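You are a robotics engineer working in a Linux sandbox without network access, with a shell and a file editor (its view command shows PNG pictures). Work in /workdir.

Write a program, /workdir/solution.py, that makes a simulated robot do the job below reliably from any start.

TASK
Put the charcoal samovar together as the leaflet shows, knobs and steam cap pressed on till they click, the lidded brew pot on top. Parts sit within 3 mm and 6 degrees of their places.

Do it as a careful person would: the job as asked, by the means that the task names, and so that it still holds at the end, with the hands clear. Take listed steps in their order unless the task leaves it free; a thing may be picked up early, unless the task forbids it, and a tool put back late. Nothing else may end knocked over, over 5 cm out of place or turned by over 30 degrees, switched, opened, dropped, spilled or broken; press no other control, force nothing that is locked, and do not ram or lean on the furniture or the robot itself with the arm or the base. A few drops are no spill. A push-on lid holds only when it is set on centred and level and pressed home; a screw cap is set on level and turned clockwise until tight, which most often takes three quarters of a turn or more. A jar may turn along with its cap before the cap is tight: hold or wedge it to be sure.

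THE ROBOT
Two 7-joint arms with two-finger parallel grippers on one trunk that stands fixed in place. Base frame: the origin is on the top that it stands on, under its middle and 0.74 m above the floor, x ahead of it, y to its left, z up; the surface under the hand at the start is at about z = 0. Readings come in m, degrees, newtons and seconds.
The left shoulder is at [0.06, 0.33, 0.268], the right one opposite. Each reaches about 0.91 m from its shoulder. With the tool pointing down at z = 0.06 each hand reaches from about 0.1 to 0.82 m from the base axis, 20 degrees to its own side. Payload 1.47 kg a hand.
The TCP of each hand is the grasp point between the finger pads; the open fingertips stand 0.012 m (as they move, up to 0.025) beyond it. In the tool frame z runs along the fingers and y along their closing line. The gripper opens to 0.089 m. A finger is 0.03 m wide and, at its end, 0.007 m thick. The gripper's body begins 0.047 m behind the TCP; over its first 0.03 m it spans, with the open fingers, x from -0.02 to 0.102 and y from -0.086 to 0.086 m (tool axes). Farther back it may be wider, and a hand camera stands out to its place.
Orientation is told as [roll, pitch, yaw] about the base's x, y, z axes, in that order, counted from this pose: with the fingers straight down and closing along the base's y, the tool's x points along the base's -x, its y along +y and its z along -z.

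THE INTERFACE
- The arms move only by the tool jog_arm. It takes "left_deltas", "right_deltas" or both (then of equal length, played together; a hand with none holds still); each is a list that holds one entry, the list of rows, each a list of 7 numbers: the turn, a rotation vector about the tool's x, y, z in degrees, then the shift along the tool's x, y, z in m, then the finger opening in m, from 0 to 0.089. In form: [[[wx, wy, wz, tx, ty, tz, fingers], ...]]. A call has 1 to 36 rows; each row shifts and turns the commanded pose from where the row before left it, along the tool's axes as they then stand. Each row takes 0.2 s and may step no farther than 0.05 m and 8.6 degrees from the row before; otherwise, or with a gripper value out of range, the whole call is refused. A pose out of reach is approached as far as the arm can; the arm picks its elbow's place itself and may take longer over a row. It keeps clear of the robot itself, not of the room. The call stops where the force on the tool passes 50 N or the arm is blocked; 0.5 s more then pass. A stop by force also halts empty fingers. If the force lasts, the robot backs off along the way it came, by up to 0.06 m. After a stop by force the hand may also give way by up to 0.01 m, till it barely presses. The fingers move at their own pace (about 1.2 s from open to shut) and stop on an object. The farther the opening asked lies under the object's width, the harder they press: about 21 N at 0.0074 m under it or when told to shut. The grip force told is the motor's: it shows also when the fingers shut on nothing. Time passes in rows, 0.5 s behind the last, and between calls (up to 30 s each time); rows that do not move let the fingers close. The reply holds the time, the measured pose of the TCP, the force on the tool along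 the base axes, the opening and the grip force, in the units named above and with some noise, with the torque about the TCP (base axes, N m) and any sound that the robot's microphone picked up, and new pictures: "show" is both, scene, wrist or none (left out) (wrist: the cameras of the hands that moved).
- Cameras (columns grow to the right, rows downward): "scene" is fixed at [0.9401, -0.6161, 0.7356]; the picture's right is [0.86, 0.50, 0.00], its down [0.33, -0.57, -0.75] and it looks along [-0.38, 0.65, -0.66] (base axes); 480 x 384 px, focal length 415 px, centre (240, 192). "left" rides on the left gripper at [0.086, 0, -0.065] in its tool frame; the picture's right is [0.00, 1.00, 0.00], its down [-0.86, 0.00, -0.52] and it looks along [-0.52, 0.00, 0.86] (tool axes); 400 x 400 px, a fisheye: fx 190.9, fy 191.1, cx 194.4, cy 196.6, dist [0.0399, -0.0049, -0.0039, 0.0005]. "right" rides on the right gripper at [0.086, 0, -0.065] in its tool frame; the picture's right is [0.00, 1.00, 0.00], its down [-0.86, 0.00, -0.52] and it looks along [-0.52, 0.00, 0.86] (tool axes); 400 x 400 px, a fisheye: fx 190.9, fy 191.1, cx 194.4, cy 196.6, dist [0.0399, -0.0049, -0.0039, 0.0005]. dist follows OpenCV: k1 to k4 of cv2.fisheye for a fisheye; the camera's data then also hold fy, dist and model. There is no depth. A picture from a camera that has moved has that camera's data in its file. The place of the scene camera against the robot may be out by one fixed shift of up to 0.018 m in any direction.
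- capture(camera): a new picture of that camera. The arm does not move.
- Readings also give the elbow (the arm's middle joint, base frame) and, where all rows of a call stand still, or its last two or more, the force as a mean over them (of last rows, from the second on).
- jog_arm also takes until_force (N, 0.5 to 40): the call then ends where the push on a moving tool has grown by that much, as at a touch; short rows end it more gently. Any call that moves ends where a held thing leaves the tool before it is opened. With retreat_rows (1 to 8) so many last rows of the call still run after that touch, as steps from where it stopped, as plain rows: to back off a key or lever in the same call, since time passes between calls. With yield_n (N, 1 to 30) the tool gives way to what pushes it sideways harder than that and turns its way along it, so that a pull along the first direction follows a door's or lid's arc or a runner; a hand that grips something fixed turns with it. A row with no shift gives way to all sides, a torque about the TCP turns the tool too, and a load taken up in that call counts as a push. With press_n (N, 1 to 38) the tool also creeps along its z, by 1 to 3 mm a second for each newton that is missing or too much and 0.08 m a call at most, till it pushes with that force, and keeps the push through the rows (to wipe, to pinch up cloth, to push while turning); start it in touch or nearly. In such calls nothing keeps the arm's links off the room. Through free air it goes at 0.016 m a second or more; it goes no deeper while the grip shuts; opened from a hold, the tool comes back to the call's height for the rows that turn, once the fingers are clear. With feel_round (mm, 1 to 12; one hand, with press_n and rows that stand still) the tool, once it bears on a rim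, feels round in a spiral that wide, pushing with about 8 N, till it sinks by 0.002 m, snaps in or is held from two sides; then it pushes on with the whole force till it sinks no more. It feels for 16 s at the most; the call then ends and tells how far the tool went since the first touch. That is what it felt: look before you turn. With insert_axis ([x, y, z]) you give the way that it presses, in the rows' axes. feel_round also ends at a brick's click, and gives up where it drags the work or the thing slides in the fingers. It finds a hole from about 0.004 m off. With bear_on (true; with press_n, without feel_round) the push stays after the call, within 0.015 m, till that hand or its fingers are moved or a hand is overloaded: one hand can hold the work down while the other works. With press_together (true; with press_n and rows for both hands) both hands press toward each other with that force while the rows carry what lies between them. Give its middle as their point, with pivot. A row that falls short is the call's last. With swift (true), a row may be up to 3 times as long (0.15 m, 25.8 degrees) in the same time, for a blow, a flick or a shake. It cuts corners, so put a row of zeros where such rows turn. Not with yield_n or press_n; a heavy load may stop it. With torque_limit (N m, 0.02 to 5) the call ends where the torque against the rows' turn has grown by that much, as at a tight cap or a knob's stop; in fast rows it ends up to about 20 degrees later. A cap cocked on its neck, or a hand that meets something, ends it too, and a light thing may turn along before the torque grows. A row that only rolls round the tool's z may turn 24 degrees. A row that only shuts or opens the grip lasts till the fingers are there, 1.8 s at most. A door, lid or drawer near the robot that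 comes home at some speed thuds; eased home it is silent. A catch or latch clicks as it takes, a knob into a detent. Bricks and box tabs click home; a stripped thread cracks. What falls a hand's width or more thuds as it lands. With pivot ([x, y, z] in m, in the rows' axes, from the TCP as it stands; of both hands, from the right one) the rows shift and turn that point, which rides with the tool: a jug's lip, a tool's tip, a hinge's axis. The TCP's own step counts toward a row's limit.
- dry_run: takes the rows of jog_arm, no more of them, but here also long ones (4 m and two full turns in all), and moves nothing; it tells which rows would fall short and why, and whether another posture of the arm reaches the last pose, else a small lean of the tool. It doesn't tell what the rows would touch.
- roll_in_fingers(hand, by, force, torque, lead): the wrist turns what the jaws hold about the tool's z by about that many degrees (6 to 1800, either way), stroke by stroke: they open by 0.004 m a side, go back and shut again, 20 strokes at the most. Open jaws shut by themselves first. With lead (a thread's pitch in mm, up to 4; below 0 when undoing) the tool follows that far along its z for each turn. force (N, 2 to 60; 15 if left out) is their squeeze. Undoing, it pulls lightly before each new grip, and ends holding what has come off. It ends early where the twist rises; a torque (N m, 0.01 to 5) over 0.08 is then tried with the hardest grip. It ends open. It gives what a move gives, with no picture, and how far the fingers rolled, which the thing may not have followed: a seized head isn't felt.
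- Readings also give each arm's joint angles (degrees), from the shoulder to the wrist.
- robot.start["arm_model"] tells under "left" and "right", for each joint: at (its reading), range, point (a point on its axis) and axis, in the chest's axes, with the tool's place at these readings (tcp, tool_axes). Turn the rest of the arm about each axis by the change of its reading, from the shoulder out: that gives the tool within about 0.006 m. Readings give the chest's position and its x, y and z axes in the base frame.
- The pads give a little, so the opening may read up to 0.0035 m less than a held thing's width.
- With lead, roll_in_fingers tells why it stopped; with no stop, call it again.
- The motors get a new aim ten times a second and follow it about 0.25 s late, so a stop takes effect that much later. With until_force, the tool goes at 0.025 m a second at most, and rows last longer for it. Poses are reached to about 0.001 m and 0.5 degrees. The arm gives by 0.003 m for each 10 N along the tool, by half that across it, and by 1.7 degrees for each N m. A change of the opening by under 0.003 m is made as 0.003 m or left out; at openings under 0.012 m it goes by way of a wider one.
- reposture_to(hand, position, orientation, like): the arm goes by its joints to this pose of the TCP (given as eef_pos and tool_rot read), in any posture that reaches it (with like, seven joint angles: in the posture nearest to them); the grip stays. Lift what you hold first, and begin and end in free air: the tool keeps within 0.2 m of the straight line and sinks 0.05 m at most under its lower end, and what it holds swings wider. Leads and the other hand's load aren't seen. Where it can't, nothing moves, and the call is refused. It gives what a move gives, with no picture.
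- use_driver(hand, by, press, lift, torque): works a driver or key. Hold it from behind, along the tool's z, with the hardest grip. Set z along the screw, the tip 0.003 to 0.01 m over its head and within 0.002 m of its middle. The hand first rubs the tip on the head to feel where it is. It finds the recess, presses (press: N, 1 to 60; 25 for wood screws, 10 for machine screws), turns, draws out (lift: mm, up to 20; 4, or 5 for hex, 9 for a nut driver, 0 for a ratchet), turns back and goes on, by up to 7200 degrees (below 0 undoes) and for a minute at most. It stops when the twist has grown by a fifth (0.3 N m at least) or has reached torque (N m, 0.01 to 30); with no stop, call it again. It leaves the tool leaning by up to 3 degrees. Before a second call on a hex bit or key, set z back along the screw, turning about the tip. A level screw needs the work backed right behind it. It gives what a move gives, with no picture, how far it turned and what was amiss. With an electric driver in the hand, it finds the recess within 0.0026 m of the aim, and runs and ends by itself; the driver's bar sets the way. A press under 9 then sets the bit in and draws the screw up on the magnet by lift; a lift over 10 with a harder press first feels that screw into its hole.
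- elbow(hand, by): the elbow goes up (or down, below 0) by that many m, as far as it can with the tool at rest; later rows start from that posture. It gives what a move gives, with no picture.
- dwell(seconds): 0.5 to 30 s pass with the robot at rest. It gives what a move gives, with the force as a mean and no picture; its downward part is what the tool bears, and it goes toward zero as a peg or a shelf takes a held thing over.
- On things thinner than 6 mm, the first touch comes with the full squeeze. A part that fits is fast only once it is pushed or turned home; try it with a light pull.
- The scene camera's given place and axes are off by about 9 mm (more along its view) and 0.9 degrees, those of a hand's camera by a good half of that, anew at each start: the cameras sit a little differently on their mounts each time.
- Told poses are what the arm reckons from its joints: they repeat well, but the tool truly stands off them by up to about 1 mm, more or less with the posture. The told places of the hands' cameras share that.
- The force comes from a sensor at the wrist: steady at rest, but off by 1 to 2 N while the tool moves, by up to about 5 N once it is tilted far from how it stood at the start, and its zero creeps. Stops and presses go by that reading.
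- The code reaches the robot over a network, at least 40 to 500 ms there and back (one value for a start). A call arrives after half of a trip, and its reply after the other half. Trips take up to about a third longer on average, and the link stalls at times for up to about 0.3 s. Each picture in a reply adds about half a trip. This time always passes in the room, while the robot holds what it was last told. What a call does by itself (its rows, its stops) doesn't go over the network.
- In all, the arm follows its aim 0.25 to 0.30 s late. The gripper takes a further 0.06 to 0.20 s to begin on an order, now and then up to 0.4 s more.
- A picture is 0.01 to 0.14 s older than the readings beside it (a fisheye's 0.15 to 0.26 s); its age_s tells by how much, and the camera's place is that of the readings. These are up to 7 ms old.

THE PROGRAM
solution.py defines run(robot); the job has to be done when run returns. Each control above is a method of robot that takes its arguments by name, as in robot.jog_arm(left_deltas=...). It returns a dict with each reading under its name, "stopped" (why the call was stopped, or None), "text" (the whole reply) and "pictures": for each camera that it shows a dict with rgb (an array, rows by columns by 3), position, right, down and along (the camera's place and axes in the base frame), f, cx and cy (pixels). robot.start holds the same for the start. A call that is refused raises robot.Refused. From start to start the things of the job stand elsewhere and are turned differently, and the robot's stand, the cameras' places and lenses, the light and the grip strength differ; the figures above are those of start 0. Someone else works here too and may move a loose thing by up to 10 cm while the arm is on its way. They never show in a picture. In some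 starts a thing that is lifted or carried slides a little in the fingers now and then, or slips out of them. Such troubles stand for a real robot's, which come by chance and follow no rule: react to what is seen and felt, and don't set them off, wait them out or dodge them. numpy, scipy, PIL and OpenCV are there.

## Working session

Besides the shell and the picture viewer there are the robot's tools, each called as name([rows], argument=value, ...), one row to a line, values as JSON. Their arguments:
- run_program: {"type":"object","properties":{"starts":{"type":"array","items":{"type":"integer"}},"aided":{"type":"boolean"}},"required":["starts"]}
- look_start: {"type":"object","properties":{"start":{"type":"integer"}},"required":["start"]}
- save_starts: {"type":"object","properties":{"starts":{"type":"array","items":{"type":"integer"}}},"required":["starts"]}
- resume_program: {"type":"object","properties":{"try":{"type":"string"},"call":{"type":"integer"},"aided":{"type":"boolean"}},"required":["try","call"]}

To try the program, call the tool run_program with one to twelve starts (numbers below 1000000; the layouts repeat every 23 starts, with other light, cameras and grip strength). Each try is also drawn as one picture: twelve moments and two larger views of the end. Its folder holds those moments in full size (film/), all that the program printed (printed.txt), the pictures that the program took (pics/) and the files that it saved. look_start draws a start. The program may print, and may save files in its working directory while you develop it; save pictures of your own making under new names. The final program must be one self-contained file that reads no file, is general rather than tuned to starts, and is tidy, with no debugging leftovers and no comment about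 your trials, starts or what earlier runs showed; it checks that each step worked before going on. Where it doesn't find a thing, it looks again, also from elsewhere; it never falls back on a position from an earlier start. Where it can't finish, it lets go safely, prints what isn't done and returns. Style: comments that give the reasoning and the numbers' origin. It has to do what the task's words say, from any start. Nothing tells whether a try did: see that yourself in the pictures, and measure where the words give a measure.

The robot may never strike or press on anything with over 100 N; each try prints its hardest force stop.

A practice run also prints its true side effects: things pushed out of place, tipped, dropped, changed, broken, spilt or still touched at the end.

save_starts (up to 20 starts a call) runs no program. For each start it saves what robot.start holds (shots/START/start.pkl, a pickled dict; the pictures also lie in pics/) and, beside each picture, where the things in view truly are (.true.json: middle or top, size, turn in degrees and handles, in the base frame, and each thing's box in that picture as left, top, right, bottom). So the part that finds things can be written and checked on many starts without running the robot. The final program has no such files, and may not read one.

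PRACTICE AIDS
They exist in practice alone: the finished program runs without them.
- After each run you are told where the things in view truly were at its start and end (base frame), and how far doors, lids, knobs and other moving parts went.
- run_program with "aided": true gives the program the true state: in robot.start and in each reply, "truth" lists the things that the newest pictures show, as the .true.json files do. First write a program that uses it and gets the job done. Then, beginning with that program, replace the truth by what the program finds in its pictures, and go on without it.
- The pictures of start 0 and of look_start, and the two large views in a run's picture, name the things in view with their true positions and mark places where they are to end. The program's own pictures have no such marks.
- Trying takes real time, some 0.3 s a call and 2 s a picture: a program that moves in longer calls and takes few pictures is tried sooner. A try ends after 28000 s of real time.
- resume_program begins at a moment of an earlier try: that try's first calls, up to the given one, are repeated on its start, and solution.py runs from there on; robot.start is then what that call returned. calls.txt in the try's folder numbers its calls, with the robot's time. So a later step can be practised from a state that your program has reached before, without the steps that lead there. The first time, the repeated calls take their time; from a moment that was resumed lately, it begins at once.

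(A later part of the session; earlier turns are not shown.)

```bash
cd /workdir; cat src/70_job.py
```

```text
# ---------------------------------------------------------------- the job

# The leaflet's steps in their order. Each part has its place on a base (mm, in the base's frame), is free of the
# others when entry mm above it, and finds its way in from about play mm off.
Step = namedtuple('Step', 'kind base place entry play')
STEPS = [Step(kind, base, Pose(np.array(at) * MM, turn(X * 90 * (kind is GRIP))), entry * MM, play * MM)
         for kind, base, at, entry, play in [
             (GRIP, SAMOVAR, (88, 0, 125.6), 13, 2), (GRIP, SAMOVAR, (-88, 0, 125.6), 13, 2),
             (KEY, SAMOVAR, (0, -88, 72.5), 18, 2.5), (FLUE, SAMOVAR, (0, 0, 66.4), 15, 3), (LID, SAMOVAR, (0, 0, 143), 43, 3),
             (CAP, LID, (0, 40, 13.5), 8, 1.5), (KNOB, LID, (40, 0, 14), 7.5, 1.5), (KNOB, LID, (-40, 0, 14), 7.5, 1.5),
             (CROWN, LID, (0, 0, 32), 11, 2.5), (POT, CROWN, (0, 0, 24), 10, 2.5), (POT_LID, POT, (0, 0, 45), 7, 2)]]
PRESSED = CAP, KNOB
SEARCH_ORDER = LID, FLUE, POT, CROWN, POT_LID, KEY, GRIP, KNOB, CAP  # large and plain ones first

SEEN = 0.35  # a thing that is there has about 0.6 of its edges borne out, one that is not about 0.2
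TOUCH = 3    # N, just over the noise of the force reading while the tool moves
BUMP = 7     # N, on ways that should be free
REGRASP = 1  # the cost of having to put a part down and take it anew


class Job:
    """Finds the things, and takes the steps one by one, each till it is seen or felt to have worked."""

    def __init__(self, robot):
        self.link, self.scene = Link(robot), Scene()
        self.arms = [Arm(self.link, name) for name in ('left', 'right')]
        self.done, self.shaken = {}, False  # the part of each step that is done; if there was trouble since their check
        self.surveys = self.detours = self.doubts = 0

    @property
    def open_steps(self):
        return [step for step in STEPS if step not in self.done]

    def seat_of(self, step):
        base = next(thing for thing in [self.scene.samovar] + self.scene.placed if thing.kind is step.base)
        return base.pose @ step.place

    # ------------------------------------------------------------ getting about

    def go(self, arm, goal, opening):
        up, down, joints = plan_route(self.scene, arm, goal, opening)
        if arm.off(up) > 1.5:
            arm.move(up, 0.015 if arm.load else 0.03)
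        if not arm.load:
            arm.set_opening(opening)
        arm.swing_to(down, joints)
        arm.creep(goal, 0.01, BUMP)

    def park(self, arms):
        for arm in arms:
            if not arm.parked:
                self.go(arm, arm.berth, WIDE)

    def travel(self, arm, goal, opening=WIDE):
        """Only one arm is over the table at a time."""
        self.park([other for other in self.arms if other is not arm])
        self.go(arm, goal, opening)

    # ------------------------------------------------------------ looking

    def look_at(self, target, distance, count, elevations, subject=None, arms=None):
        """Pictures of the target from several sides, by an empty hand: best the one that is out, else the nearer."""
        arms = sorted((arm for arm in arms or self.arms if not arm.load),
                      key=lambda arm: np.linalg.norm(arm.chain.shoulder - target) + 0.1 * arm.parked)
        for arm in arms:
            poses = viewpoints(self.scene, arm, target, distance, count, elevations, subject)
            if len(poses) >= (2 if arm is arms[-1] else count):
                views = []
                for pose in poses:
                    self.travel(arm, pose)
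                    views.append(arm.look())
                return views
        raise Trouble('no hand finds room to look from')

    def survey(self, arm):
        """Pictures of that arm's half of the table; each survey is taken from other places."""
        self.surveys += 1
        shift = 0.06 * heading(110 * self.surveys) * (self.surveys > 2)
        return self.look_at(np.array([0.52, arm.chain.side * 0.27, 0]) + shift, 0.325, 6, (63, 75), arms=[arm])

    def calibrate(self, arm):
        """Finds the samovar and corrects the mount of that hand's camera on it. Gives a survey by that hand."""
        for _ in range(3):
            arm.camera.mount = Pose()
            wide = self.survey(arm)
            body = find_standing(BODY, [Evidence(view, []) for view in wide], (0.3, -0.3), (0.8, 0.3), 0.02, [0])
            self.scene.samovar = self.scene.samovar or Thing(SAMOVAR, body.pose)
            self.scene.move_samovar(Pose(body.pose.p, self.scene.samovar.pose.R))
            near = self.look_at(body.pose.p + 0.11 * Z, 0.2, 5, (50, 75), self.scene.samovar, [arm])
            samovar = find_samovar(SAMOVAR, near, [], body.pose.p, calibrate=True)
            samovar = fit(samovar, near + wide, [], level(0.003, 2), (4, 3, 2, 2, 1.5, 1.5), calibrate=True)
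            if min(support(samovar, [view], [])[0] for view in near) > SEEN and self.bears_out(samovar, near, []) > 0.45:
                self.scene.move_samovar(samovar.pose)
                return wide
        raise Trouble('the samovar is not found')

    def take_bearings(self):
        scene = self.scene
        views = [view for arm in self.arms for view in self.calibrate(arm)]
        scene.leaflet = find_leaflet([Evidence(view, scene.things()) for view in views], scene.things())
        self.find_the_rest(views)

    def find_the_rest(self, views):
        """The boards, and all parts that are not accounted for."""
        scene = self.scene
        known = scene.things(scene.fixtures, *scene.boards)
        evidence = [Evidence(view, known) for view in views]
        scene.boards = find_boards(evidence, known)
        scene.fixtures = find_fixtures(scene.boards, views, known + scene.boards)
        missing = Counter(step.kind for step in STEPS) - Counter(part.kind for part in scene.placed + scene.loose)
        for kind in sorted(missing.elements(), key=SEARCH_ORDER.index):
            if part := find_part(kind, evidence, scene):
                scene.loose.append(part)
                for e in evidence:
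                    e.explain(part)

    def review(self):
        """Finds the samovar anew, and all that lies on the table."""
        self.scene.loose = [part for part in self.scene.loose if part.aloft]
        views = [view for arm in self.arms for view in self.survey(arm)]
        self.refind_samovar()
        self.find_the_rest(views)

    @staticmethod
    def bears_out(samovar, views, others):
        """The support for the samovar's place and, by its fittings, for its turn; 1 if too little of it shows.
        The thin fittings blur more than the rest and get about 0.75 of its support."""
        parts = (samovar, others, 1), (Thing(FITTINGS, samovar.pose), others + [samovar], 0.75)
        shares = [(*support(thing, views, hiders), usual) for thing, hiders, usual in parts]
        return min([1] + [share / usual for share, length, usual in shares if length > 150])

    def track_samovar(self, views, others):
        """Follows small shifts of the samovar, which slides at a light push. Tells if it is still there."""
        samovar = fit(self.scene.assembly, views, others, level(0.003, 2), (6, 4, 3, 2, 1.5))
        if self.bears_out(samovar, views, others) < SEEN:
            return False
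        self.scene.move_samovar(samovar.pose)
        return True

    def refind_samovar(self):
        scene = self.scene
        for distance in (0.28, 0.34):
            views = self.look_at(scene.samovar.pose.p + Z * scene.top / 2, distance, 3, (58, 70), scene.samovar)
            others = scene.things(scene.samovar, *scene.placed)
            samovar = find_samovar(scene.whole, views, others, scene.samovar.pose.p)
            if self.bears_out(samovar, views, others) > SEEN:
                return scene.move_samovar(samovar.pose)
        raise Trouble('the samovar is not found again')

    def seek(self, kind, near, views, ruled_out):
        """A part of that kind that is not known yet: in these views, else on a new survey of the nearer half of the
        table, else of both. Till all is seen, a doubtful find does not count."""
        scene = self.scene
        arms = sorted(self.arms, key=lambda arm: np.linalg.norm(arm.chain.shoulder - near))
        for arm, least in zip([None] + arms, (0.8, 0.75, 0.4)):
            views = views + self.survey(arm) if arm else views
            evidence = [Evidence(view, scene.things()) for view in views]
            if views and (part := find_part(kind, evidence, scene, ruled_out, least)):
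                scene.loose.append(part)
                return part
        raise Trouble(f'the {kind.name} is not found')

    def locate(self, kind, near):
        """The loose part of that kind which is nearest to a place, as close pictures show it."""
        scene, ruled_out = self.scene, []
        known = [part for part in scene.loose if part.kind is kind]
        part = min(known, key=lambda p: np.linalg.norm(p.middle - near)) if known else self.seek(kind, near, [], [])
        while True:
            views = self.look_at(part.middle, 0.13 + kind.radius, 3, (58, 45, 72), part)
            found, value = examine(part, views, scene.things(part), scene.ground)
            if value > SEEN:
                part.pose = found.pose
                return part
            scene.loose.remove(part)
            ruled_out.append(part.middle)
            if len(ruled_out) > 3:
                raise Surprise(f'the {kind.name} is not where it seemed to be')
            part = self.seek(kind, part.middle, views, ruled_out)

    def check_load(self, arm, view, lifted=True):
        held, share = find_load(arm.held, view, self.scene.things(), lifted)
        if share > 0.7 * SEEN:
            arm.load = Thing(held.kind, view.tool.inv @ held.pose)

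    # ------------------------------------------------------------ taking and putting

    def take(self, part, plan):
        arm, grasp, others = plan.arm, plan.grasp, self.scene.things(part)
        tool = part.pose @ grasp.pose
        self.travel(arm, tool.shifted(-HOVER * tool.axis), plan.opening)
        view = arm.look()
        seen = fit(part, [view], others, level(0.0015, 2), (3, 2, 1.5))
        share, length = support(seen, [view], others)
        if length > 20 and share < 0.7 * SEEN:
            raise Trouble(f'the {part.kind.name} has moved')
        # One picture tells little of the distance, so only what lies across the line of sight is corrected.
        sight = unit(part.middle - view.pose.p)
        part.pose = seen.pose.shifted(at_height((part.middle - seen.middle) @ sight * sight, 0))
        tool = part.pose @ grasp.pose
        arm.settle(tool.shifted(-HOVER * tool.axis), 1.5)
        try:
            arm.creep(tool, 0.005, 5)
            arm.settle(tool, 0.7)
            arm.set_opening(0)
            if abs(arm.width - grasp.width) > 0.0035:
                raise Trouble(f'the fingers did not close on the {part.kind.name} as they should')
        except Trouble:
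            arm.let_go(plan.opening)
            raise
        # The pads have drawn the part to their middle; across them it is where it lay.
        load = grasp.pose.inv.shifted((tool.p - arm.pose.p) @ tool.R * (1, 0, 1))
        arm.load, arm.load_width, arm.taken_at = Thing(part.kind, load), arm.width, arm.pose
        self.scene.loose.remove(part)
        self.check_load(arm, arm.look(), lifted=False)
        arm.move(arm.pose.shifted(Z * LIFT), 0.008)

    def release(self, arm, opening):
        part = arm.held
        self.scene.loose.append(part)
        arm.let_go(opening)
        return part

    @staticmethod
    def aim(arm, destination, now=None):
        """The tool's pose and the opening for putting the load there, as it now sits in the fingers."""
        placing = destination.best(arm, arm.grasp, now=now)
        if not placing:
            raise Trouble(f'the {arm.load.kind.name} cannot be put down the way it is held')
        return placing.pose @ arm.grasp.pose, placing.opening

    def put_aside(self, arm, destination):
        tool, _ = self.aim(arm, destination)
        self.travel(arm, tool.shifted(Z * (destination.rise + 0.01)))
        self.check_load(arm, arm.look())
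        tool, opening = self.aim(arm, destination, arm.pose)
        arm.settle(tool.shifted(Z * destination.rise), 1.5)
        arm.move(tool.shifted(-Z * 0.008), 0.002, TOUCH)
        self.release(arm, opening)

    def shove(self, part):
        arm, tool, stroke = plan_shove(self.scene, self.arms, part)
        self.travel(arm, tool.shifted(-HOVER * tool.axis), 0)
        arm.creep(tool, 0.005, 5)
        arm.settle(tool, 0.7)
        arm.move(tool.shifted(stroke), 0.004, BUMP)
        part.pose = part.pose.shifted(unit(stroke) * max(span(arm.pose.p, tool.p) - 0.012, 0))
        arm.let_go(0)

    def line_up(self, arm, step):
        """Brings the load close over its seat, guided by pictures that show both. Gives the aim."""
        scene, tool = self.scene, None

        def aim(now):
            destination = onto(scene, arm.load, self.seat_of(step))
            return *self.aim(arm, destination, now), destination.rise

        for _ in range(4):
            tool, _, rise = aim(tool)
            self.travel(arm, tool.shifted(Z * rise))
            view = arm.look()
            self.check_load(arm, view)
            if not self.track_samovar([view], [arm.held]):
                self.refind_samovar()
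                continue
            tool = aim(tool)[0]
            arm.creep(tool.shifted(Z * rise), 0.01, BUMP)
            arm.creep(tool.shifted(Z * (step.entry + 0.006)), 0.004, TOUCH + 1)
            view = arm.look()
            self.check_load(arm, view)
            if self.track_samovar([view], [arm.held]):
                return aim(tool)[:2]
        raise Trouble(f'the {step.kind.name} could not be lined up')

    def feel_in(self, arm, tool, step):
        """Lowers the load till it is home, with the tool at that pose. Where it lands on a rim, it hops round
        the aim: feeling sideways would drag the samovar along. 8 N is the most that does not slide a part, and bends
        the arm by up to 5 mm. A part that has clicked is not lifted again, as it would take the lid along."""
        for hop in [0 * X] + [ring * step.play * heading(yaw + 30 * ring) for ring in (1, 2) for yaw in range(0, 360, 60)]:
            over = tool.shifted(hop + Z * (step.entry + 0.004))
            if hop.any():
                arm.move(Pose(at_height(arm.pose.p, over.p[2]), over.R), 0.005)
            arm.settle(over, 0.4)
            for force in (TOUCH, 8, 8):
                arm.move(tool.shifted(hop - Z * 0.008), 0.002, force)
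                gap = arm.pose.p[2] - tool.p[2]
                if gap < -0.006:
                    raise Trouble(f'the {step.kind.name} met no seat')
                if gap < 0.0025:
                    return
                if gap > step.entry - 0.003 and not self.link.clicked:
                    break
            if self.link.clicked:
                return
        raise Trouble(f'the {step.kind.name} does not go in')

    def sits(self, part, step):
        """The task allows 3 mm and 6 degrees, and the lid only 4.3 degrees, which shift its pins by 3 mm; the rest is
        for the error of the measurement. A part that is still to be pressed home only has to be on its pin."""
        shift, tilt = difference(part, self.seat_of(step))
        if step.kind in PRESSED:
            return shift < 0.005 and tilt < 20
        return shift < 0.0025 and tilt < (3.3 if step.kind is LID else 4.5)

    def confirm(self, part, step):
        scene, kind = self.scene, step.kind
        views = self.look_at(part.middle, 0.13 + kind.radius, 2 + (kind is LID), (45, 58, 35), part)
        if not self.track_samovar(views, [part]):
            self.refind_samovar()
        others = scene.things(part)
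        found = fit(Thing(kind, self.seat_of(step)), views, others, loose(0.002, 3), (5, 4, 3, 2, 1.5))
        if kind is LID:
            found = fit(with_pins_found(found, views, others), views, others, loose(0.001, 2), (2, 1.5))
        if support(found, views, others)[0] < SEEN or not self.sits(found, step):
            raise Trouble(f'the {kind.name} does not sit right')
        part.pose = found.pose

    def press(self, part, step):
        """A part slides in the fingers long before it clicks, so it is pressed with the shut fingertips. Such a fit
        may take about 35 N; the robot stops by itself at 50."""
        part.pose = self.seat_of(step)
        arm, tool = plan_press(self.scene, self.arms, part)
        self.travel(arm, tool.shifted(Z * 0.015), 0)
        arm.settle(tool.shifted(Z * 0.015), 0.7)
        felt = arm.move(tool.shifted(-Z * 0.005), 0.002, TOUCH) and arm.pose.p[2] > tool.p[2] - 0.003
        if felt and not self.link.clicked:
            arm.press_down(42)
        arm.move(tool.shifted(Z * 0.02), 0.005)
        if not (felt or self.link.clicked):
            self.scene.loose.remove(part)
            raise Trouble(f'the {part.kind.name} is not felt on its seat')

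    # ------------------------------------------------------------ one step

    def best_move(self, part, seat, detours=True):
        """The cost of the best move that takes the part to its seat or to where it is better to take, its plan, and
        that resting place. A detour that does not right the part is judged together with the move after it, and grows
        dearer with each one made, lest the part be carried round for ever."""
        scene, best = self.scene, (np.inf, None, None)
        ready = part.kind in (GRIP, KEY) or not part.tipped
        if plan := ready and plan_move(scene, self.arms, part, onto(scene, part, seat)):
            best = plan.cost, plan, None
        for rest, rights_it in resting_places(scene, self.arms, part, seat.p) if best[0] > 2 * REGRASP else ():
            if plan := (rights_it or detours) and plan_move(scene, self.arms, part, rest, best[0] - REGRASP):
                cost = plan.cost + REGRASP
                if not rights_it:
                    lying, part.pose = part.pose, plan.placing.pose
                    cost += min(self.best_move(part, seat, False)[0], 20) + self.detours
                    part.pose = lying
                best = min(best, (cost, plan, rest), key=lambda move: move[0])
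        return best

    def choose(self, part, step):
        """What to move, how, and where to unless it is the seat: the part, or else a neighbour that is in the way."""
        scene, seat = self.scene, self.seat_of(step)
        _, plan, rest = self.best_move(part, seat)
        if plan:
            return part, plan, rest
        for other in [other for other in scene.loose if other is not part and span(other.middle, part.middle) < 0.13]:
            scene.loose.remove(other)
            in_the_way = self.best_move(part, seat)[1]
            scene.loose.append(other)
            if in_the_way:
                other = self.locate(other.kind, other.middle)
                for rest, _ in resting_places(scene, self.arms, other, seat.p):
                    if plan := plan_move(scene, self.arms, other, rest):
                        return other, plan, rest
        return part, None, None

    def book(self, part, step):
        """A seated part is level at its seat's height. Sight errs as much as the hand, so the part counts as halfway
        between where it was seen and where it belongs; that also keeps errors from adding up in the stack."""
        seat = self.seat_of(step)
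        yaw = (bearing(seat.R.T @ part.pose.R[:, 0]) + 90) % 180 - 90 if step.kind.period else 0
        part.pose = Pose(at_height((part.middle + seat.p) / 2, seat.p[2]), turn(Z * yaw / 2) @ seat.R)
        self.scene.loose.remove(part)
        self.done[step] = part
        self.scene.set_placed(list(self.done.values()))

    def check_over(self):
        """A fall or a bump may unseat what nothing holds down: the grips, the key and the top of the stack.
        Each of these steps is open again till its part is seen to sit."""
        done = [step for step in STEPS if step in self.done]
        for step in done:
            if step.kind in (GRIP, KEY) or step is done[-1] and step.kind not in PRESSED:
                part = self.done.pop(step)
                self.scene.set_placed(list(self.done.values()))
                self.scene.loose.append(part)
                self.confirm(part, step)
                self.book(part, step)
        self.shaken = False

    def advance(self, step):
        """Moves one part: to its place if that can be done, else so that it can be done next."""
        part = self.locate(step.kind, self.seat_of(step).p)
        if self.shaken and not part.aloft:
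            self.check_over()
        if not self.sits(part, step):
            part, plan, destination = self.choose(part, step)
            if not plan:
                return self.shove(part)
            self.take(part, plan)
            if destination:
                self.detours += 1
                return self.put_aside(plan.arm, destination)
            tool, opening = self.line_up(plan.arm, step)
            self.feel_in(plan.arm, tool, step)
            part = self.release(plan.arm, opening)
            if step.kind not in PRESSED:
                self.confirm(part, step)
        if step.kind in PRESSED and not self.link.clicked:
            self.press(part, step)
            if not self.link.clicked:
                print(f'The {step.kind.name} was pressed hard, but no click was heard.')
        self.book(part, step)
        self.link.clicked, self.detours, self.doubts = False, 0, 0

    def free_hands(self):
        """A part that was lost is first looked for under the hand: in its seat, on the samovar or on the table.
        One that is still held is put down on a board, or failing that where it was taken."""
        scene = self.scene
        for arm in self.arms:
            if arm.load and not arm.gripping:
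                part, seat, arm.load = arm.held, self.seat_of(self.open_steps[0]), None
                over_body = span(part.cloud, scene.samovar.pose.p).min() < 0.052
                fall = max((part.cloud[:, 2] - (scene.top if over_body else scene.ground(part.cloud))).min(), 0)
                scene.loose.append(Thing(part.kind, seat if span(part.middle, seat.p) < 0.015 else part.pose.shifted(-Z * fall)))
            if arm.load:
                places = resting_places(scene, [arm], arm.held, scene.samovar.pose.p)
                if destination := next((place for place, _ in places if place.best(arm, arm.grasp)), None):
                    self.put_aside(arm, destination)
                else:
                    self.travel(arm, arm.taken_at.shifted(Z * LIFT))
                    arm.move(arm.taken_at, 0.002, TOUCH)
                    self.release(arm, min(arm.load_width + 0.01, WIDE))

    def work(self):
        """Goes on with the first open step till none is left and all is seen to sit. After a surprise, and after every
        third other trouble, the whole table is looked over."""
        tries = Counter()
        while tries[step := next(iter(self.open_steps), None)] < 30:
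            tries[step] += 1
            try:
                self.free_hands()
                if self.doubts >= 3:
                    self.doubts = 0
                    self.review()
                if not step:
                    return self.check_over()
                self.advance(step)
            except Trouble as trouble:
                print(f'Trying again: {trouble}.')
                self.doubts += 3 if isinstance(trouble, Surprise) else 1
                self.shaken, self.detours = True, 0
        raise Trouble('too many tries')


def run(robot):
    job = Job(robot)
    try:
        job.take_bearings()
        job.work()
    except Trouble as trouble:
        print(f'Giving up: {trouble}. Not in place:', ', '.join(step.kind.name for step in job.open_steps) or 'nothing')
    try:
        job.free_hands()
        job.park(job.arms)
    except Trouble as trouble:
        print(f'The hands are not clear: {trouble}.')
```

```bash
cd /workdir; cat src/10_geometry.py src/20_hand.py src/30_things.py
```

```text
"""Puts the charcoal samovar together in the leaflet's order: grips and tap key, flue, ring lid, steam cap and knobs,
crown, brew pot and its lid.

Every thing has a solid model. The hand cameras find it by its colours and place it by its edges, after their mounts
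have been corrected on the samovar. A planner picks the arm and the grasp; a part that is tipped over or badly placed
is first put down somewhere better. Each part is lined up by pictures, lowered till it touches, and then checked: by
sight, or by its click. Whatever goes amiss makes the program look again and repeat the step.

Lengths are in m and angles in degrees, unless a comment or the factor MM says otherwise.
"""

from collections import Counter, namedtuple
from copy import copy
from functools import cache, cached_property
from itertools import pairwise, product

import cv2
import numpy as np
from scipy import ndimage
from scipy.spatial import KDTree
from scipy.spatial.transform import Rotation

MM = 0.001
X, Y, Z = np.eye(3)


# ---------------------------------------------------------------- geometry

def unit(v):
    return v / np.maximum(np.linalg.norm(v, axis=-1, keepdims=True), 1e-12)


def turn(vector):
    """Rotation matrix of a rotation vector in degrees."""
    return cv2.Rodrigues(np.radians(np.asarray(vector, float)))[0]


def turn_of(matrix):
    """Rotation vector, in degrees, of a rotation matrix."""
    return Rotation.from_matrix(matrix).as_rotvec(degrees=True)


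def angle(a, b):
    return np.degrees(np.arccos(np.clip(unit(a) @ unit(b), -1, 1)))


def span(a, b):
    """The distance between points as seen from above."""
    return np.linalg.norm((a - b)[..., :2], axis=-1)


def heading(degrees):
    return turn(Z * degrees) @ X


def bearing(v):
    return np.degrees(np.arctan2(v[1], v[0]))


def swing(a, b):
    """The shortest rotation that takes direction a to direction b."""
    axis = np.cross(a, b)
    if np.linalg.norm(axis) < 1e-9:
        axis = np.cross(a, X if abs(a[0]) < 0.9 else Y)
    return turn(unit(axis) * angle(a, b))


class Pose:
    """A rigid placement: rotation R, then shift p."""

    def __init__(self, p=(0, 0, 0), R=np.eye(3)):
        self.p, self.R = np.array(p, float), np.array(R, float)

    def __matmul__(self, other):
        return Pose(self(other.p), self.R @ other.R)

    def __call__(self, points):
        return np.asarray(points, float) @ self.R.T + self.p

    @property
    def inv(self):
        return Pose(-self.p @ self.R, self.R.T)

    @property
    def axis(self):
        return self.R[:, 2]

    def shifted(self, by):
        return Pose(self.p + by, self.R)

    def nudged(self, step, about=(0, 0, 0)):
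        """Shifted by step[:3] and turned by step[3:], in the outer frame's axes, about a point of its own."""
        R = turn(step[3:]) @ self.R
        return Pose(self(about) + step[:3] - R @ about, R)


# ---------------------------------------------------------------- solid models

WOOD, BRASS, BLACK, BROWN, COPPER, WHITE, BLUE, TIN, FLOOR = range(9)


class Lathe:
    """A solid of revolution. The profile is (radius, height) in mm, counterclockwise round the material;
    a third entry changes the material from that corner on."""

    def __init__(self, material, profile, at=(0, 0, 0), axis=Z):
        self.frame = Pose(np.array(at) * MM, swing(Z, unit(np.array(axis, float))))
        self.corners = np.array([c[:2] for c in profile]) * MM
        self.materials = []
        for corner in profile[:-1]:
            material = corner[2] if len(corner) > 2 else material
            self.materials.append(material)

    def moved(self, pose):
        lathe = copy(self)
        lathe.frame = pose @ self.frame
        return lathe


class Prism:
    """A convex quadrangle (x, z in mm) drawn out from y0 to y1, then turned by R."""

    def __init__(self, material, polygon, y0, y1, R=np.eye(3)):
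        self.material = material
        self.ends = [np.array([(x, y, z) for x, z in polygon]) * MM @ R.T for y in (y0, y1)]
        along = unit(self.ends[1][0] - self.ends[0][0])
        sides = unit(np.cross(along, np.roll(self.ends[0], -1, 0) - self.ends[0]))
        sides *= np.sign(((self.ends[0] - self.ends[0].mean(0)) * sides).sum(1))[:, None]
        self.normals = np.vstack([sides, -along, along])
        self.offsets = (self.normals * np.vstack([self.ends[0], self.ends[0][0], self.ends[1][0]])).sum(1)
        near, far = self.ends
        self.faces = [(near[k - 1], near[k], far[k], far[k - 1]) for k in (1, 2, 3, 0)] + self.ends


def rod(material, radius, start, end):
    axis = np.subtract(end, start)
    length = np.linalg.norm(axis)
    return Lathe(material, [(0, 0), (radius, 0), (radius, length), (0, length)], start, axis)


def block(material, low, high):
    return Prism(material, [(low[0], low[2]), (high[0], low[2]), (high[0], high[2]), (low[0], high[2])],
                 low[1], high[1])


def spread(length, spacing, least=1):
    """Evenly spaced fractions of a line, none at its ends."""
    n = max(least, int(length / spacing + 0.37))
    return (np.arange(n) + 0.5) / n


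class Shape:
    """A union of lathes and prisms that can tell its edges from a viewpoint and be hit by rays."""

    def __init__(self, pieces, spacing=1.5):
        self.pieces, self.spacing = pieces, spacing * MM
        self.prisms = [p for p in pieces if isinstance(p, Prism)]
        cones, rims = [], []
        for lathe in pieces:
            if isinstance(lathe, Lathe):
                self._add_lathe(lathe, cones, rims)
        for prism in self.prisms:
            self._add_prism(prism, rims)
        self.origins = np.array([c[0].p for c in cones]).reshape(-1, 3)
        self.frames = np.array([c[0].R for c in cones]).reshape(-1, 3, 3)
        self.starts, self.ends, self.slopes = (np.array([c[k] for c in cones]).reshape(-1, 2) for k in (1, 2, 3))
        self.materials = np.array([c[4] for c in cones] + [p.material for p in self.prisms])
        self.rims = [np.concatenate(column) for column in zip(*rims)]
        runs = [spread(np.linalg.norm(c[2] - c[1]), self.spacing) for c in cones]
        self.limb_cone = np.repeat(np.arange(len(cones)), [len(r) for r in runs]).astype(int)
        self.limb_run = np.concatenate(runs + [[]])

    def _add_lathe(self, lathe, cones, rims):
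        steps = unit(np.diff(lathe.corners, axis=0))
        slopes = np.column_stack([steps[:, 1], -steps[:, 0]])
        for k, material in enumerate(lathe.materials):
            cones.append((lathe.frame, lathe.corners[k], lathe.corners[k + 1], slopes[k], material))
            r, z = lathe.corners[k]
            if r > 0:
                phi = 2 * np.pi * spread(2 * np.pi * r, self.spacing, 12)
                out = np.column_stack([np.cos(phi), np.sin(phi), 0 * phi]) @ lathe.frame.R.T
                axis = lathe.frame.axis
                sharp = slopes[k] @ slopes[k - 1] < 0.8 or material != lathe.materials[k - 1]
                rims.append((lathe.frame.p + r * out + z * axis, np.cross(axis, out),
                             *(s[0] * out + s[1] * axis for s in (slopes[k - 1], slopes[k])),
                             np.full(len(phi), sharp)))

    def _add_prism(self, prism, rims):
        n = len(prism.ends[0])
        for k in range(n):
            lines = [(prism.ends[0][k], prism.ends[1][k], (k - 1) % n)]
            lines += [(prism.ends[e][k], prism.ends[e][(k + 1) % n], n + e) for e in (0, 1)]
            for a, b, other in lines:
                run = spread(np.linalg.norm(b - a), self.spacing)[:, None]
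                ones = np.ones_like(run)
                rims.append((a + run * (b - a), ones * unit(b - a), ones * prism.normals[k],
                             ones * prism.normals[other], np.full(len(run), True)))

    def edges(self, eye):
        """Points, tangents and validity of all creases and contours, hidden ones included."""
        points, tangents, first, second, sharp = self.rims
        front = [((eye - points) * normal).sum(1) > 0 for normal in (first, second)]
        found = [(points, tangents, (front[0] != front[1]) | (sharp & front[0]))]
        # On a cone the contour lies at the two azimuths where the normal is square to the line of sight.
        local = np.einsum('sij,si->sj', self.frames, eye - self.origins)
        cosine = (((self.slopes * self.starts).sum(1) - self.slopes[:, 1] * local[:, 2])
                  / (self.slopes[:, 0] * np.hypot(local[:, 0], local[:, 1]) + 1e-12))
        c = self.limb_cone
        step = (self.ends - self.starts)[c]
        place = self.starts[c] + self.limb_run[:, None] * step
        for side in (-1, 1):
            phi = np.arctan2(local[:, 1], local[:, 0]) + side * np.arccos(np.clip(cosine, -1, 1))
            out = (self.frames[:, :, 0] * np.cos(phi)[:, None] + self.frames[:, :, 1] * np.sin(phi)[:, None])[c]
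            axis = self.frames[c, :, 2]
            found.append((self.origins[c] + place[:, :1] * out + place[:, 1:] * axis,
                          unit(step[:, :1] * out + step[:, 1:] * axis), np.abs(cosine[c]) < 1))
        return [np.concatenate(column) for column in zip(*found)]

    def cast(self, eye, rays):
        """Distance to the first hit of each ray from the eye (inf for a miss), and the material there."""
        hits = []
        if len(self.origins):
            axes, off = self.frames[:, :, 2], eye - self.origins
            z0, dz = (off * axes).sum(1), rays @ axes.T
            a, b, c = 1 - dz * dz, rays @ off.T - z0 * dz, (off * off).sum(1) - z0 * z0
            nr, nz = self.slopes.T
            rest = (self.slopes * self.starts).sum(1) - nz * z0
            qa, qb = nr * nr * a - (nz * dz) ** 2, nr * nr * b + rest * nz * dz
            root = np.sqrt(np.maximum(qb * qb - qa * (nr * nr * c - rest * rest), 0))
            t = (-qb + np.array([-1, 1])[:, None, None] * root) / np.where(np.abs(qa) < 1e-14, 1e-14, qa)
            dr = np.sqrt(np.maximum((a * t + 2 * b) * t + c, 0)) - self.starts[:, 0]
            dh = z0 + t * dz - self.starts[:, 1]
            run = nr * dh - nz * dr
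            good = (t > 0) & (np.abs(nr * dr + nz * dh) < 1e-6) & (run >= 0)
            good &= run <= np.linalg.norm(self.ends - self.starts, axis=1)
            hits.append(np.where(good, t, np.inf).min(0))
        for prism in self.prisms:
            speed = rays @ prism.normals.T + 1e-15
            t = (prism.offsets - prism.normals @ eye) / speed
            enter, leave = np.where(speed < 0, t, 0).max(1), np.where(speed > 0, t, np.inf).min(1)
            hits.append(np.where((enter < leave) & (enter > 0), enter, np.inf)[:, None])
        hits = np.hstack(hits)
        distance = hits.min(1)
        return distance, np.where(np.isfinite(distance), self.materials[hits.argmin(1)], -1)

    def skin(self, spacing):
        """Points about that far apart on all faces, with their normals, areas and materials."""
        patches = []
        for origin, frame, start, end, slope, material in zip(self.origins, self.frames, self.starts, self.ends,
                                                              self.slopes, self.materials):
            length = np.linalg.norm(end - start)
            runs = spread(length, spacing)
            for k, (r, z) in enumerate(start + runs[:, None] * (end - start)):
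                phi = 2 * np.pi * (spread(2 * np.pi * r, spacing, 4) + 0.382 * (k + len(patches)))
                out = np.column_stack([np.cos(phi), np.sin(phi), 0 * phi]) @ frame.T
                patches.append((origin + r * out + z * frame[:, 2], slope[0] * out + slope[1] * frame[:, 2],
                                2 * np.pi * r * length / len(runs), material))
        for prism in self.prisms:
            for (a, b, c, d), normal in zip(prism.faces, prism.normals):
                u = spread(np.linalg.norm(b - a), spacing)[:, None, None]
                v = spread(np.linalg.norm(d - a), spacing)[None, :, None]
                points = ((1 - v) * (a + u * (b - a)) + v * (d + u * (c - d))).reshape(-1, 3)
                patches.append((points, np.tile(normal, (len(points), 1)),
                                np.linalg.norm(np.cross(c - a, d - b)) / 2, prism.material))
        counts = np.array([len(patch[0]) for patch in patches])
        points, normals, areas, materials = zip(*patches)
        return np.vstack(points), np.vstack(normals), np.repeat(areas / counts, counts), np.repeat(materials, counts)
# ---------------------------------------------------------------- the hand

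WIDE = 0.089
LENS = Pose([0.086, 0, -0.065], turn(Y * -31.2) @ turn(Z * 90))  # the hand camera in the tool frame, as told


def tip_of(width):
    """How far the fingertips stand beyond the TCP; measured by touching the table at these openings."""
    return np.interp(width / MM, [0, 20, 30, 50, 70, 89], [24.2, 25, 24.8, 22.9, 18.8, 12.3]) * MM


def bar(start, end, half_thickness, half_depth, across):
    """A box (centre, axes, half sizes) that runs from start to end and is half_depth deep along across."""
    start, end = np.array(start, float), np.array(end, float)
    along = unit(end - start)
    return ((start + end) / 2, np.column_stack([along, across, np.cross(along, across)]),
            (np.linalg.norm(end - start) / 2, half_depth, half_thickness))


class Hand:
    """The gripper, its camera and the wrist as boxes in the tool frame.
    The sizes (mm) were read off pictures that one hand took of the other. A load adds the box round it."""

    def __init__(self, width, load=None):
        gap, tip, swung = width / MM / 2, tip_of(width) / MM, (width / MM - 20) / 69
        knuckle = (55 + 24 * swung, -43 - 25 * swung)
        boxes = [bar((0, s * (gap + 3.7), tip), (0, s * (gap + 3.7), tip - 42), 3.7, 15.3, X) for s in (-1, 1)]
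        for s in (-1, 1):
            root = (0, s * (gap + 10), tip - 44)
            boxes += [bar((0, s * (gap + 10), tip - 8), (0, s * (gap + 10), tip - 48), 5, 9, X),
                      bar(root, (0, s * (knuckle[0] + 4), knuckle[1] - 2), 9, 8, X),
                      bar((0, s * knuckle[0], knuckle[1] + 6), (0, s * 45, -88), 9, 7, X),
                      bar(root, (0, s * 19, -70), 8, 14, X)]
        boxes += [bar((2, 0, -46), (2, 0, -90), 52, 27, X), bar((0, 0, -90), (0, 0, -155), 49, 36, X),
                  bar((-45, 0, -79), (-45, 0, -121), 17, 14, X), bar((85, 0, -67), (101, 0, -95), 16, 16, Y),
                  bar((34, 0, -123), (88, 0, -87), 7, 8, Y), bar((0, 8, -155), (0, 8, -180), 47, 39, X),
                  bar((0, 0, -180), (0, 0, -290), 42, 42, X)]
        if load:
            low, high = load.kind.low, load.kind.high
            boxes.append((load.pose((low + high) / 2) / MM, load.pose.R, (high - low) / 2 / MM))
        self.centres, self.axes, self.halves = (np.array(column, float) for column in zip(*boxes))
        self.centres *= MM
        self.halves *= MM
        self.stacked = self.axes.transpose(1, 0, 2).reshape(3, -1)
        self.offsets = np.einsum('bi,bij->bj', self.centres, self.axes)
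        arms = np.array(list(product((-1, 1), repeat=3))) * self.halves[:, None]
        self.corners = (self.centres[:, None] + np.einsum('bij,bkj->bki', self.axes, arms)).reshape(-1, 3)
        self.low, self.high = self.corners.min(0), self.corners.max(0)

    def distance(self, points):
        """From each point to the nearest box."""
        local = self.stacked.T @ points.T - self.offsets.reshape(-1, 1)
        outside = np.maximum(np.abs(local) - self.halves.reshape(-1, 1), 0) ** 2
        return np.sqrt((outside[::3] + outside[1::3] + outside[2::3]).min(0))

    def cast(self, eye, rays, grow=0.0007):
        """Distance along each ray to the hand; the camera's own housing is left out for an eye at the lens."""
        start = (eye @ self.stacked).reshape(-1, 3) - self.offsets
        slow = 1 / ((rays @ self.stacked).reshape(-1, *self.halves.shape) + 1e-15)
        middle, half = -start * slow, (self.halves + grow) * np.abs(slow)
        enter, leave = (middle - half).max(2), (middle + half).min(2)
        return np.where((enter < leave) & (enter > 0.025), enter, np.inf).min(1)


hand_at = cache(Hand)
# ---------------------------------------------------------------- the things of the job
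# All sizes are in mm and were fitted to the edges in close pictures. A part's origin is the middle of its
# underside, with z up as it is to sit and x and y as the samovar's.

def sphere_points(n):
    z = 2 * (np.arange(n) + 0.5) / n - 1
    phi = np.arange(n) * np.pi * (3 - np.sqrt(5))
    return np.column_stack([np.sqrt(1 - z * z) * np.cos(phi), np.sqrt(1 - z * z) * np.sin(phi), z])


SIGHTS = sphere_points(200)


class Kind:
    """What all things of one kind share. period: the turn about z after which it looks the same, 0 if round.
    reversible: it looks the same end over end. cloud: surface points to keep the hand off."""

    def __init__(self, name, pieces, spacing, period=0, reversible=False):
        self.name, self.period, self.reversible = name, period, reversible
        self.shape = Shape(pieces, spacing)
        self.cloud = np.vstack([self.shape.skin(2.5 * spacing * MM)[0], self.shape.rims[0][::2]])
        self.low, self.high = self.cloud.min(0), self.cloud.max(0)
        self.middle = Z * (self.low[2] + self.high[2]) / 2
        self.radius = np.linalg.norm(self.cloud - self.middle, axis=1).max()

    @cached_property
    def dots(self):
        """A few hundred surface points, their materials, and the area each shows to each of the SIGHTS."""
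        points, normals, areas, materials = self.shape.skin(np.sqrt(self.shape.skin(self.radius)[2].sum() / 300))
        shown = []
        for sight in SIGHTS:
            eye = self.middle + sight
            reach = np.linalg.norm(points - eye, axis=1)
            first = self.shape.cast(eye, (points - eye) / reach[:, None])[0]
            shown.append(np.maximum(normals @ sight, 0) * areas * (first > reach - 0.0003))
        shown = np.array(shown, np.float32)
        used = shown.max(0) > 0
        return points[used], materials[used], shown[:, used]


class Thing:
    """A thing of some kind where it is believed to be."""

    def __init__(self, kind, pose):
        self.kind, self.pose = kind, pose

    @property
    def middle(self):
        return self.pose(self.kind.middle)

    @property
    def cloud(self):
        return self.pose(self.kind.cloud)

    @property
    def tipped(self):
        return (abs(self.pose.axis[2]) if self.kind.reversible else self.pose.axis[2]) < 0.7

    @property
    def aloft(self):
        return self.cloud[:, 2].min() > 0.05

    def cast(self, eye, rays):
        """Distance to the first hit of each ray (inf for a miss), and the material there."""
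        distance, material = np.full(len(rays), np.inf), np.full(len(rays), -1)
        off = self.middle - eye
        near = np.flatnonzero(off @ off - np.maximum(rays @ off, 0) ** 2 < (self.kind.radius + MM) ** 2)
        for batch in np.array_split(near, len(near) // 4000 + 1) if len(near) else ():
            distance[batch], material[batch] = self.kind.shape.cast(self.pose.inv(eye), rays[batch] @ self.pose.R)
        return distance, material


def samovar_body():
    return [Lathe(BRASS, [(0, 18), (32, 18), (22, 32), (22, 52), (39.3, 62.6), (57.9, 87.3), (58.5, 109.5),
                          (57.2, 127.3), (50.5, 143), (52, 147), (52, 150), (46.6, 150, TIN), (52, 120), (49, 90),
                          (42, 66.4), (19.5, 66.4), (19.5, 81), (18.9, 81), (16.4, 73), (16.4, 66.4), (0, 66.4)])]


def samovar_fittings():
    """The square plate on its four feet, the tap at -y and the two forks with their notched seats."""
    pieces = [block(BRASS, (-47.4, -47.4, 13), (47.4, 47.4, 18.5)),
              Lathe(BRASS, [(0, 67), (9.75, 67), (9.75, 90), (6.5, 90), (5.7, 87.5, BLACK), (5.7, 70), (0, 70)],
                    (0, -88, 0)),
              rod(BRASS, 3.2, (0, -40, 73.5), (0, -81, 73.5)), rod(BRASS, 3.7, (0, -95, 80.4), (0, -109.7, 70.6)),
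              rod(BRASS, 3.7, (0, -109.7, 70.6), (0, -110.6, 57))]
    pieces += [Lathe(BRASS, [(0, 0), (5.5, 0), (8, 4), (8, 9.5), (6.5, 13), (0, 13)], (x, y, 0))
               for x, y in product((-40, 40), repeat=2)]
    for R in (np.eye(3), turn(Z * 180)):
        for y in (-23.5, 23.5):
            pieces.append(rod(BRASS, 2.6, R @ (50, y, 120), R @ (95.2, y, 120)))
            pieces += [Prism(BRASS, [(88 + s * 3.5, 120), (88 + s * 7.9, 120), (88 + s * 7.9, 135), (88 + s * 3.5, 130)],
                             y - 2, y + 2, R) for s in (-1, 1)]
    return pieces


def tube(material, inner, outer, low, high, at=(0, 0, 0), axis=Z):
    return Lathe(material, [(inner, low), (outer, low), (outer, high), (inner, high), (inner, low)], at, axis)


BODY = Kind('samovar body', samovar_body(), 2)
FITTINGS = Kind('foot, tap and forks', samovar_fittings(), 2)
SAMOVAR = Kind('samovar', samovar_body() + samovar_fittings(), 2, period=360)
GRIP = Kind('wooden grip', [
    Lathe(BRASS, [(0, -27.5), (3, -27.5), (3, -20, BROWN), (6, -20), (9, -15), (9, 15), (6, 20), (3, 20, BRASS),
                  (3, 27.5), (0, 27.5)])], 1.2, reversible=True)
KEY = Kind('tap key', [
    Lathe(BRASS, [(0, 0), (2.8, 0), (4.5, 2), (4.5, 17.5), (9, 17.5), (9, 20), (3.6, 22), (0, 22)]),
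    *[tube(BRASS, 3.3, 6.9, -2.9, 2.9, (x, 0, 38.2 + z), Y) for x, z in ((9, 0), (-9, 0), (0, 8.2), (0, -8.2))]],
    1, period=180)
FLUE = Kind('flue', [
    Lathe(COPPER, [(12.8, 0), (14.8, 0), (16, 2), (16, 118), (14.8, 120), (12.8, 120, BLACK), (12.8, 0)])],
    2, reversible=True)
PINS = Kind('pins and vent', [rod(BRASS, 1.5, (40, 0, 14.5), (40, 0, 21)), rod(BRASS, 1.5, (-40, 0, 14.5), (-40, 0, 21)),
                              rod(BRASS, 3.4, (0, 40, 14.5), (0, 40, 21.2))], 0.8)
LID = Kind('ring lid', [
    Lathe(BRASS, [(19, 0), (43, 0), (46, 7), (53, 7), (54, 8.5), (54, 10), (42.4, 14), (21.6, 17.6), (21.6, 32),
                  (16.5, 32), (16.5, 3.4), (19, 0)]), *PINS.shape.pieces], 1.5, period=360)
CAP = Kind('steam cap', [
    Lathe(BRASS, [(5, 0), (8.2, 0), (8.4, 14), (7.1, 16), (3, 17.7), (0, 17.7), (0, 10, BLACK), (5, 10), (5, 0)])], 0.8)
KNOB = Kind('lid knob', [
    Lathe(BLACK, [(3, 0), (7.8, 0), (8.4, 9), (9.4, 14.3), (9.2, 18.2), (7.9, 19.7), (3, 21), (0, 21), (0, 10), (3, 10),
                  (3, 0)])], 0.8)
CROWN = Kind('crown', [
    Lathe(BRASS, [(18.5, 0), (21.9, 0), (21.9, 5.6), (29, 23.3), (29, 34), (24.4, 34), (22.6, 30), (22.6, 24),
                  (16.5, 24), (16.5, 3), (18.5, 0)])], 1.5)
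POT = Kind('brew pot', [
    Lathe(WHITE, [(0, 0), (21.2, 0), (22.5, 11.3), (26.6, 19.9), (28.9, 25.2, BLUE), (28.9, 33, WHITE), (28.6, 39.8),
                  (21.1, 52), (15.6, 52, BLACK), (15.6, 46), (24, 30), (15, 8), (0, 8)]),
    rod(WHITE, 5, (-24, 0, 20.4), (-39.6, 0, 31)), rod(WHITE, 3.3, (-39.6, 0, 31), (-47.9, 0, 50.2)),
    *[rod(WHITE, 2.9, (a[0], 0, a[1]), (b[0], 0, b[1]))
      for a, b in pairwise([(23, 44.6), (42.8, 45.2), (46.6, 32.8), (42.7, 25.9), (26, 21)])]], 1.5, period=360)
POT_LID = Kind('pot lid', [
    Lathe(WHITE, [(0, 0), (13, 0), (15, 2), (15, 7), (20, 7), (20, 9), (12, 12), (5.5, 13.5, BLUE), (6.8, 16),
                  (6.8, 24.5), (4, 26), (0, 26)])], 1.2)

BOARD_HALF, BOARD_TOP = (120, 145), 10
BOARD = Kind('board', [block(WOOD, (-BOARD_HALF[0], -BOARD_HALF[1], 0), (*BOARD_HALF, BOARD_TOP))], 3, period=180)
BOARD.cloud = BOARD.shape.rims[0]  # its top counts as ground
FIXTURES = Kind('holders and rails', [
    tube(WOOD, 16.3, 21.3, 10, 22, (-70, 90, 0)), tube(WOOD, 4.8, 10, 10, 29, (70, 90, 0)),
    *[block(WOOD, (x - 2.6, -110, 10), (x + 2.6, -80.5, 15)) for x in (-62.5, -37.5, 37.5, 62.5)]], 2)
LEAFLET = Kind('leaflet', [
    block(WHITE, (-210, -96.5, 0), (210, 96.5, 1)),
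    Prism(WHITE, [(-96.5, 0), (-93, 0), (34, 263), (31, 265)], -210, 210, turn(Z * 90))], 5, period=360)
LEAFLET.cloud = LEAFLET.cloud[LEAFLET.cloud[:, 2] > 0.025]  # parts may lie against its foot, where a touch is harmless
```

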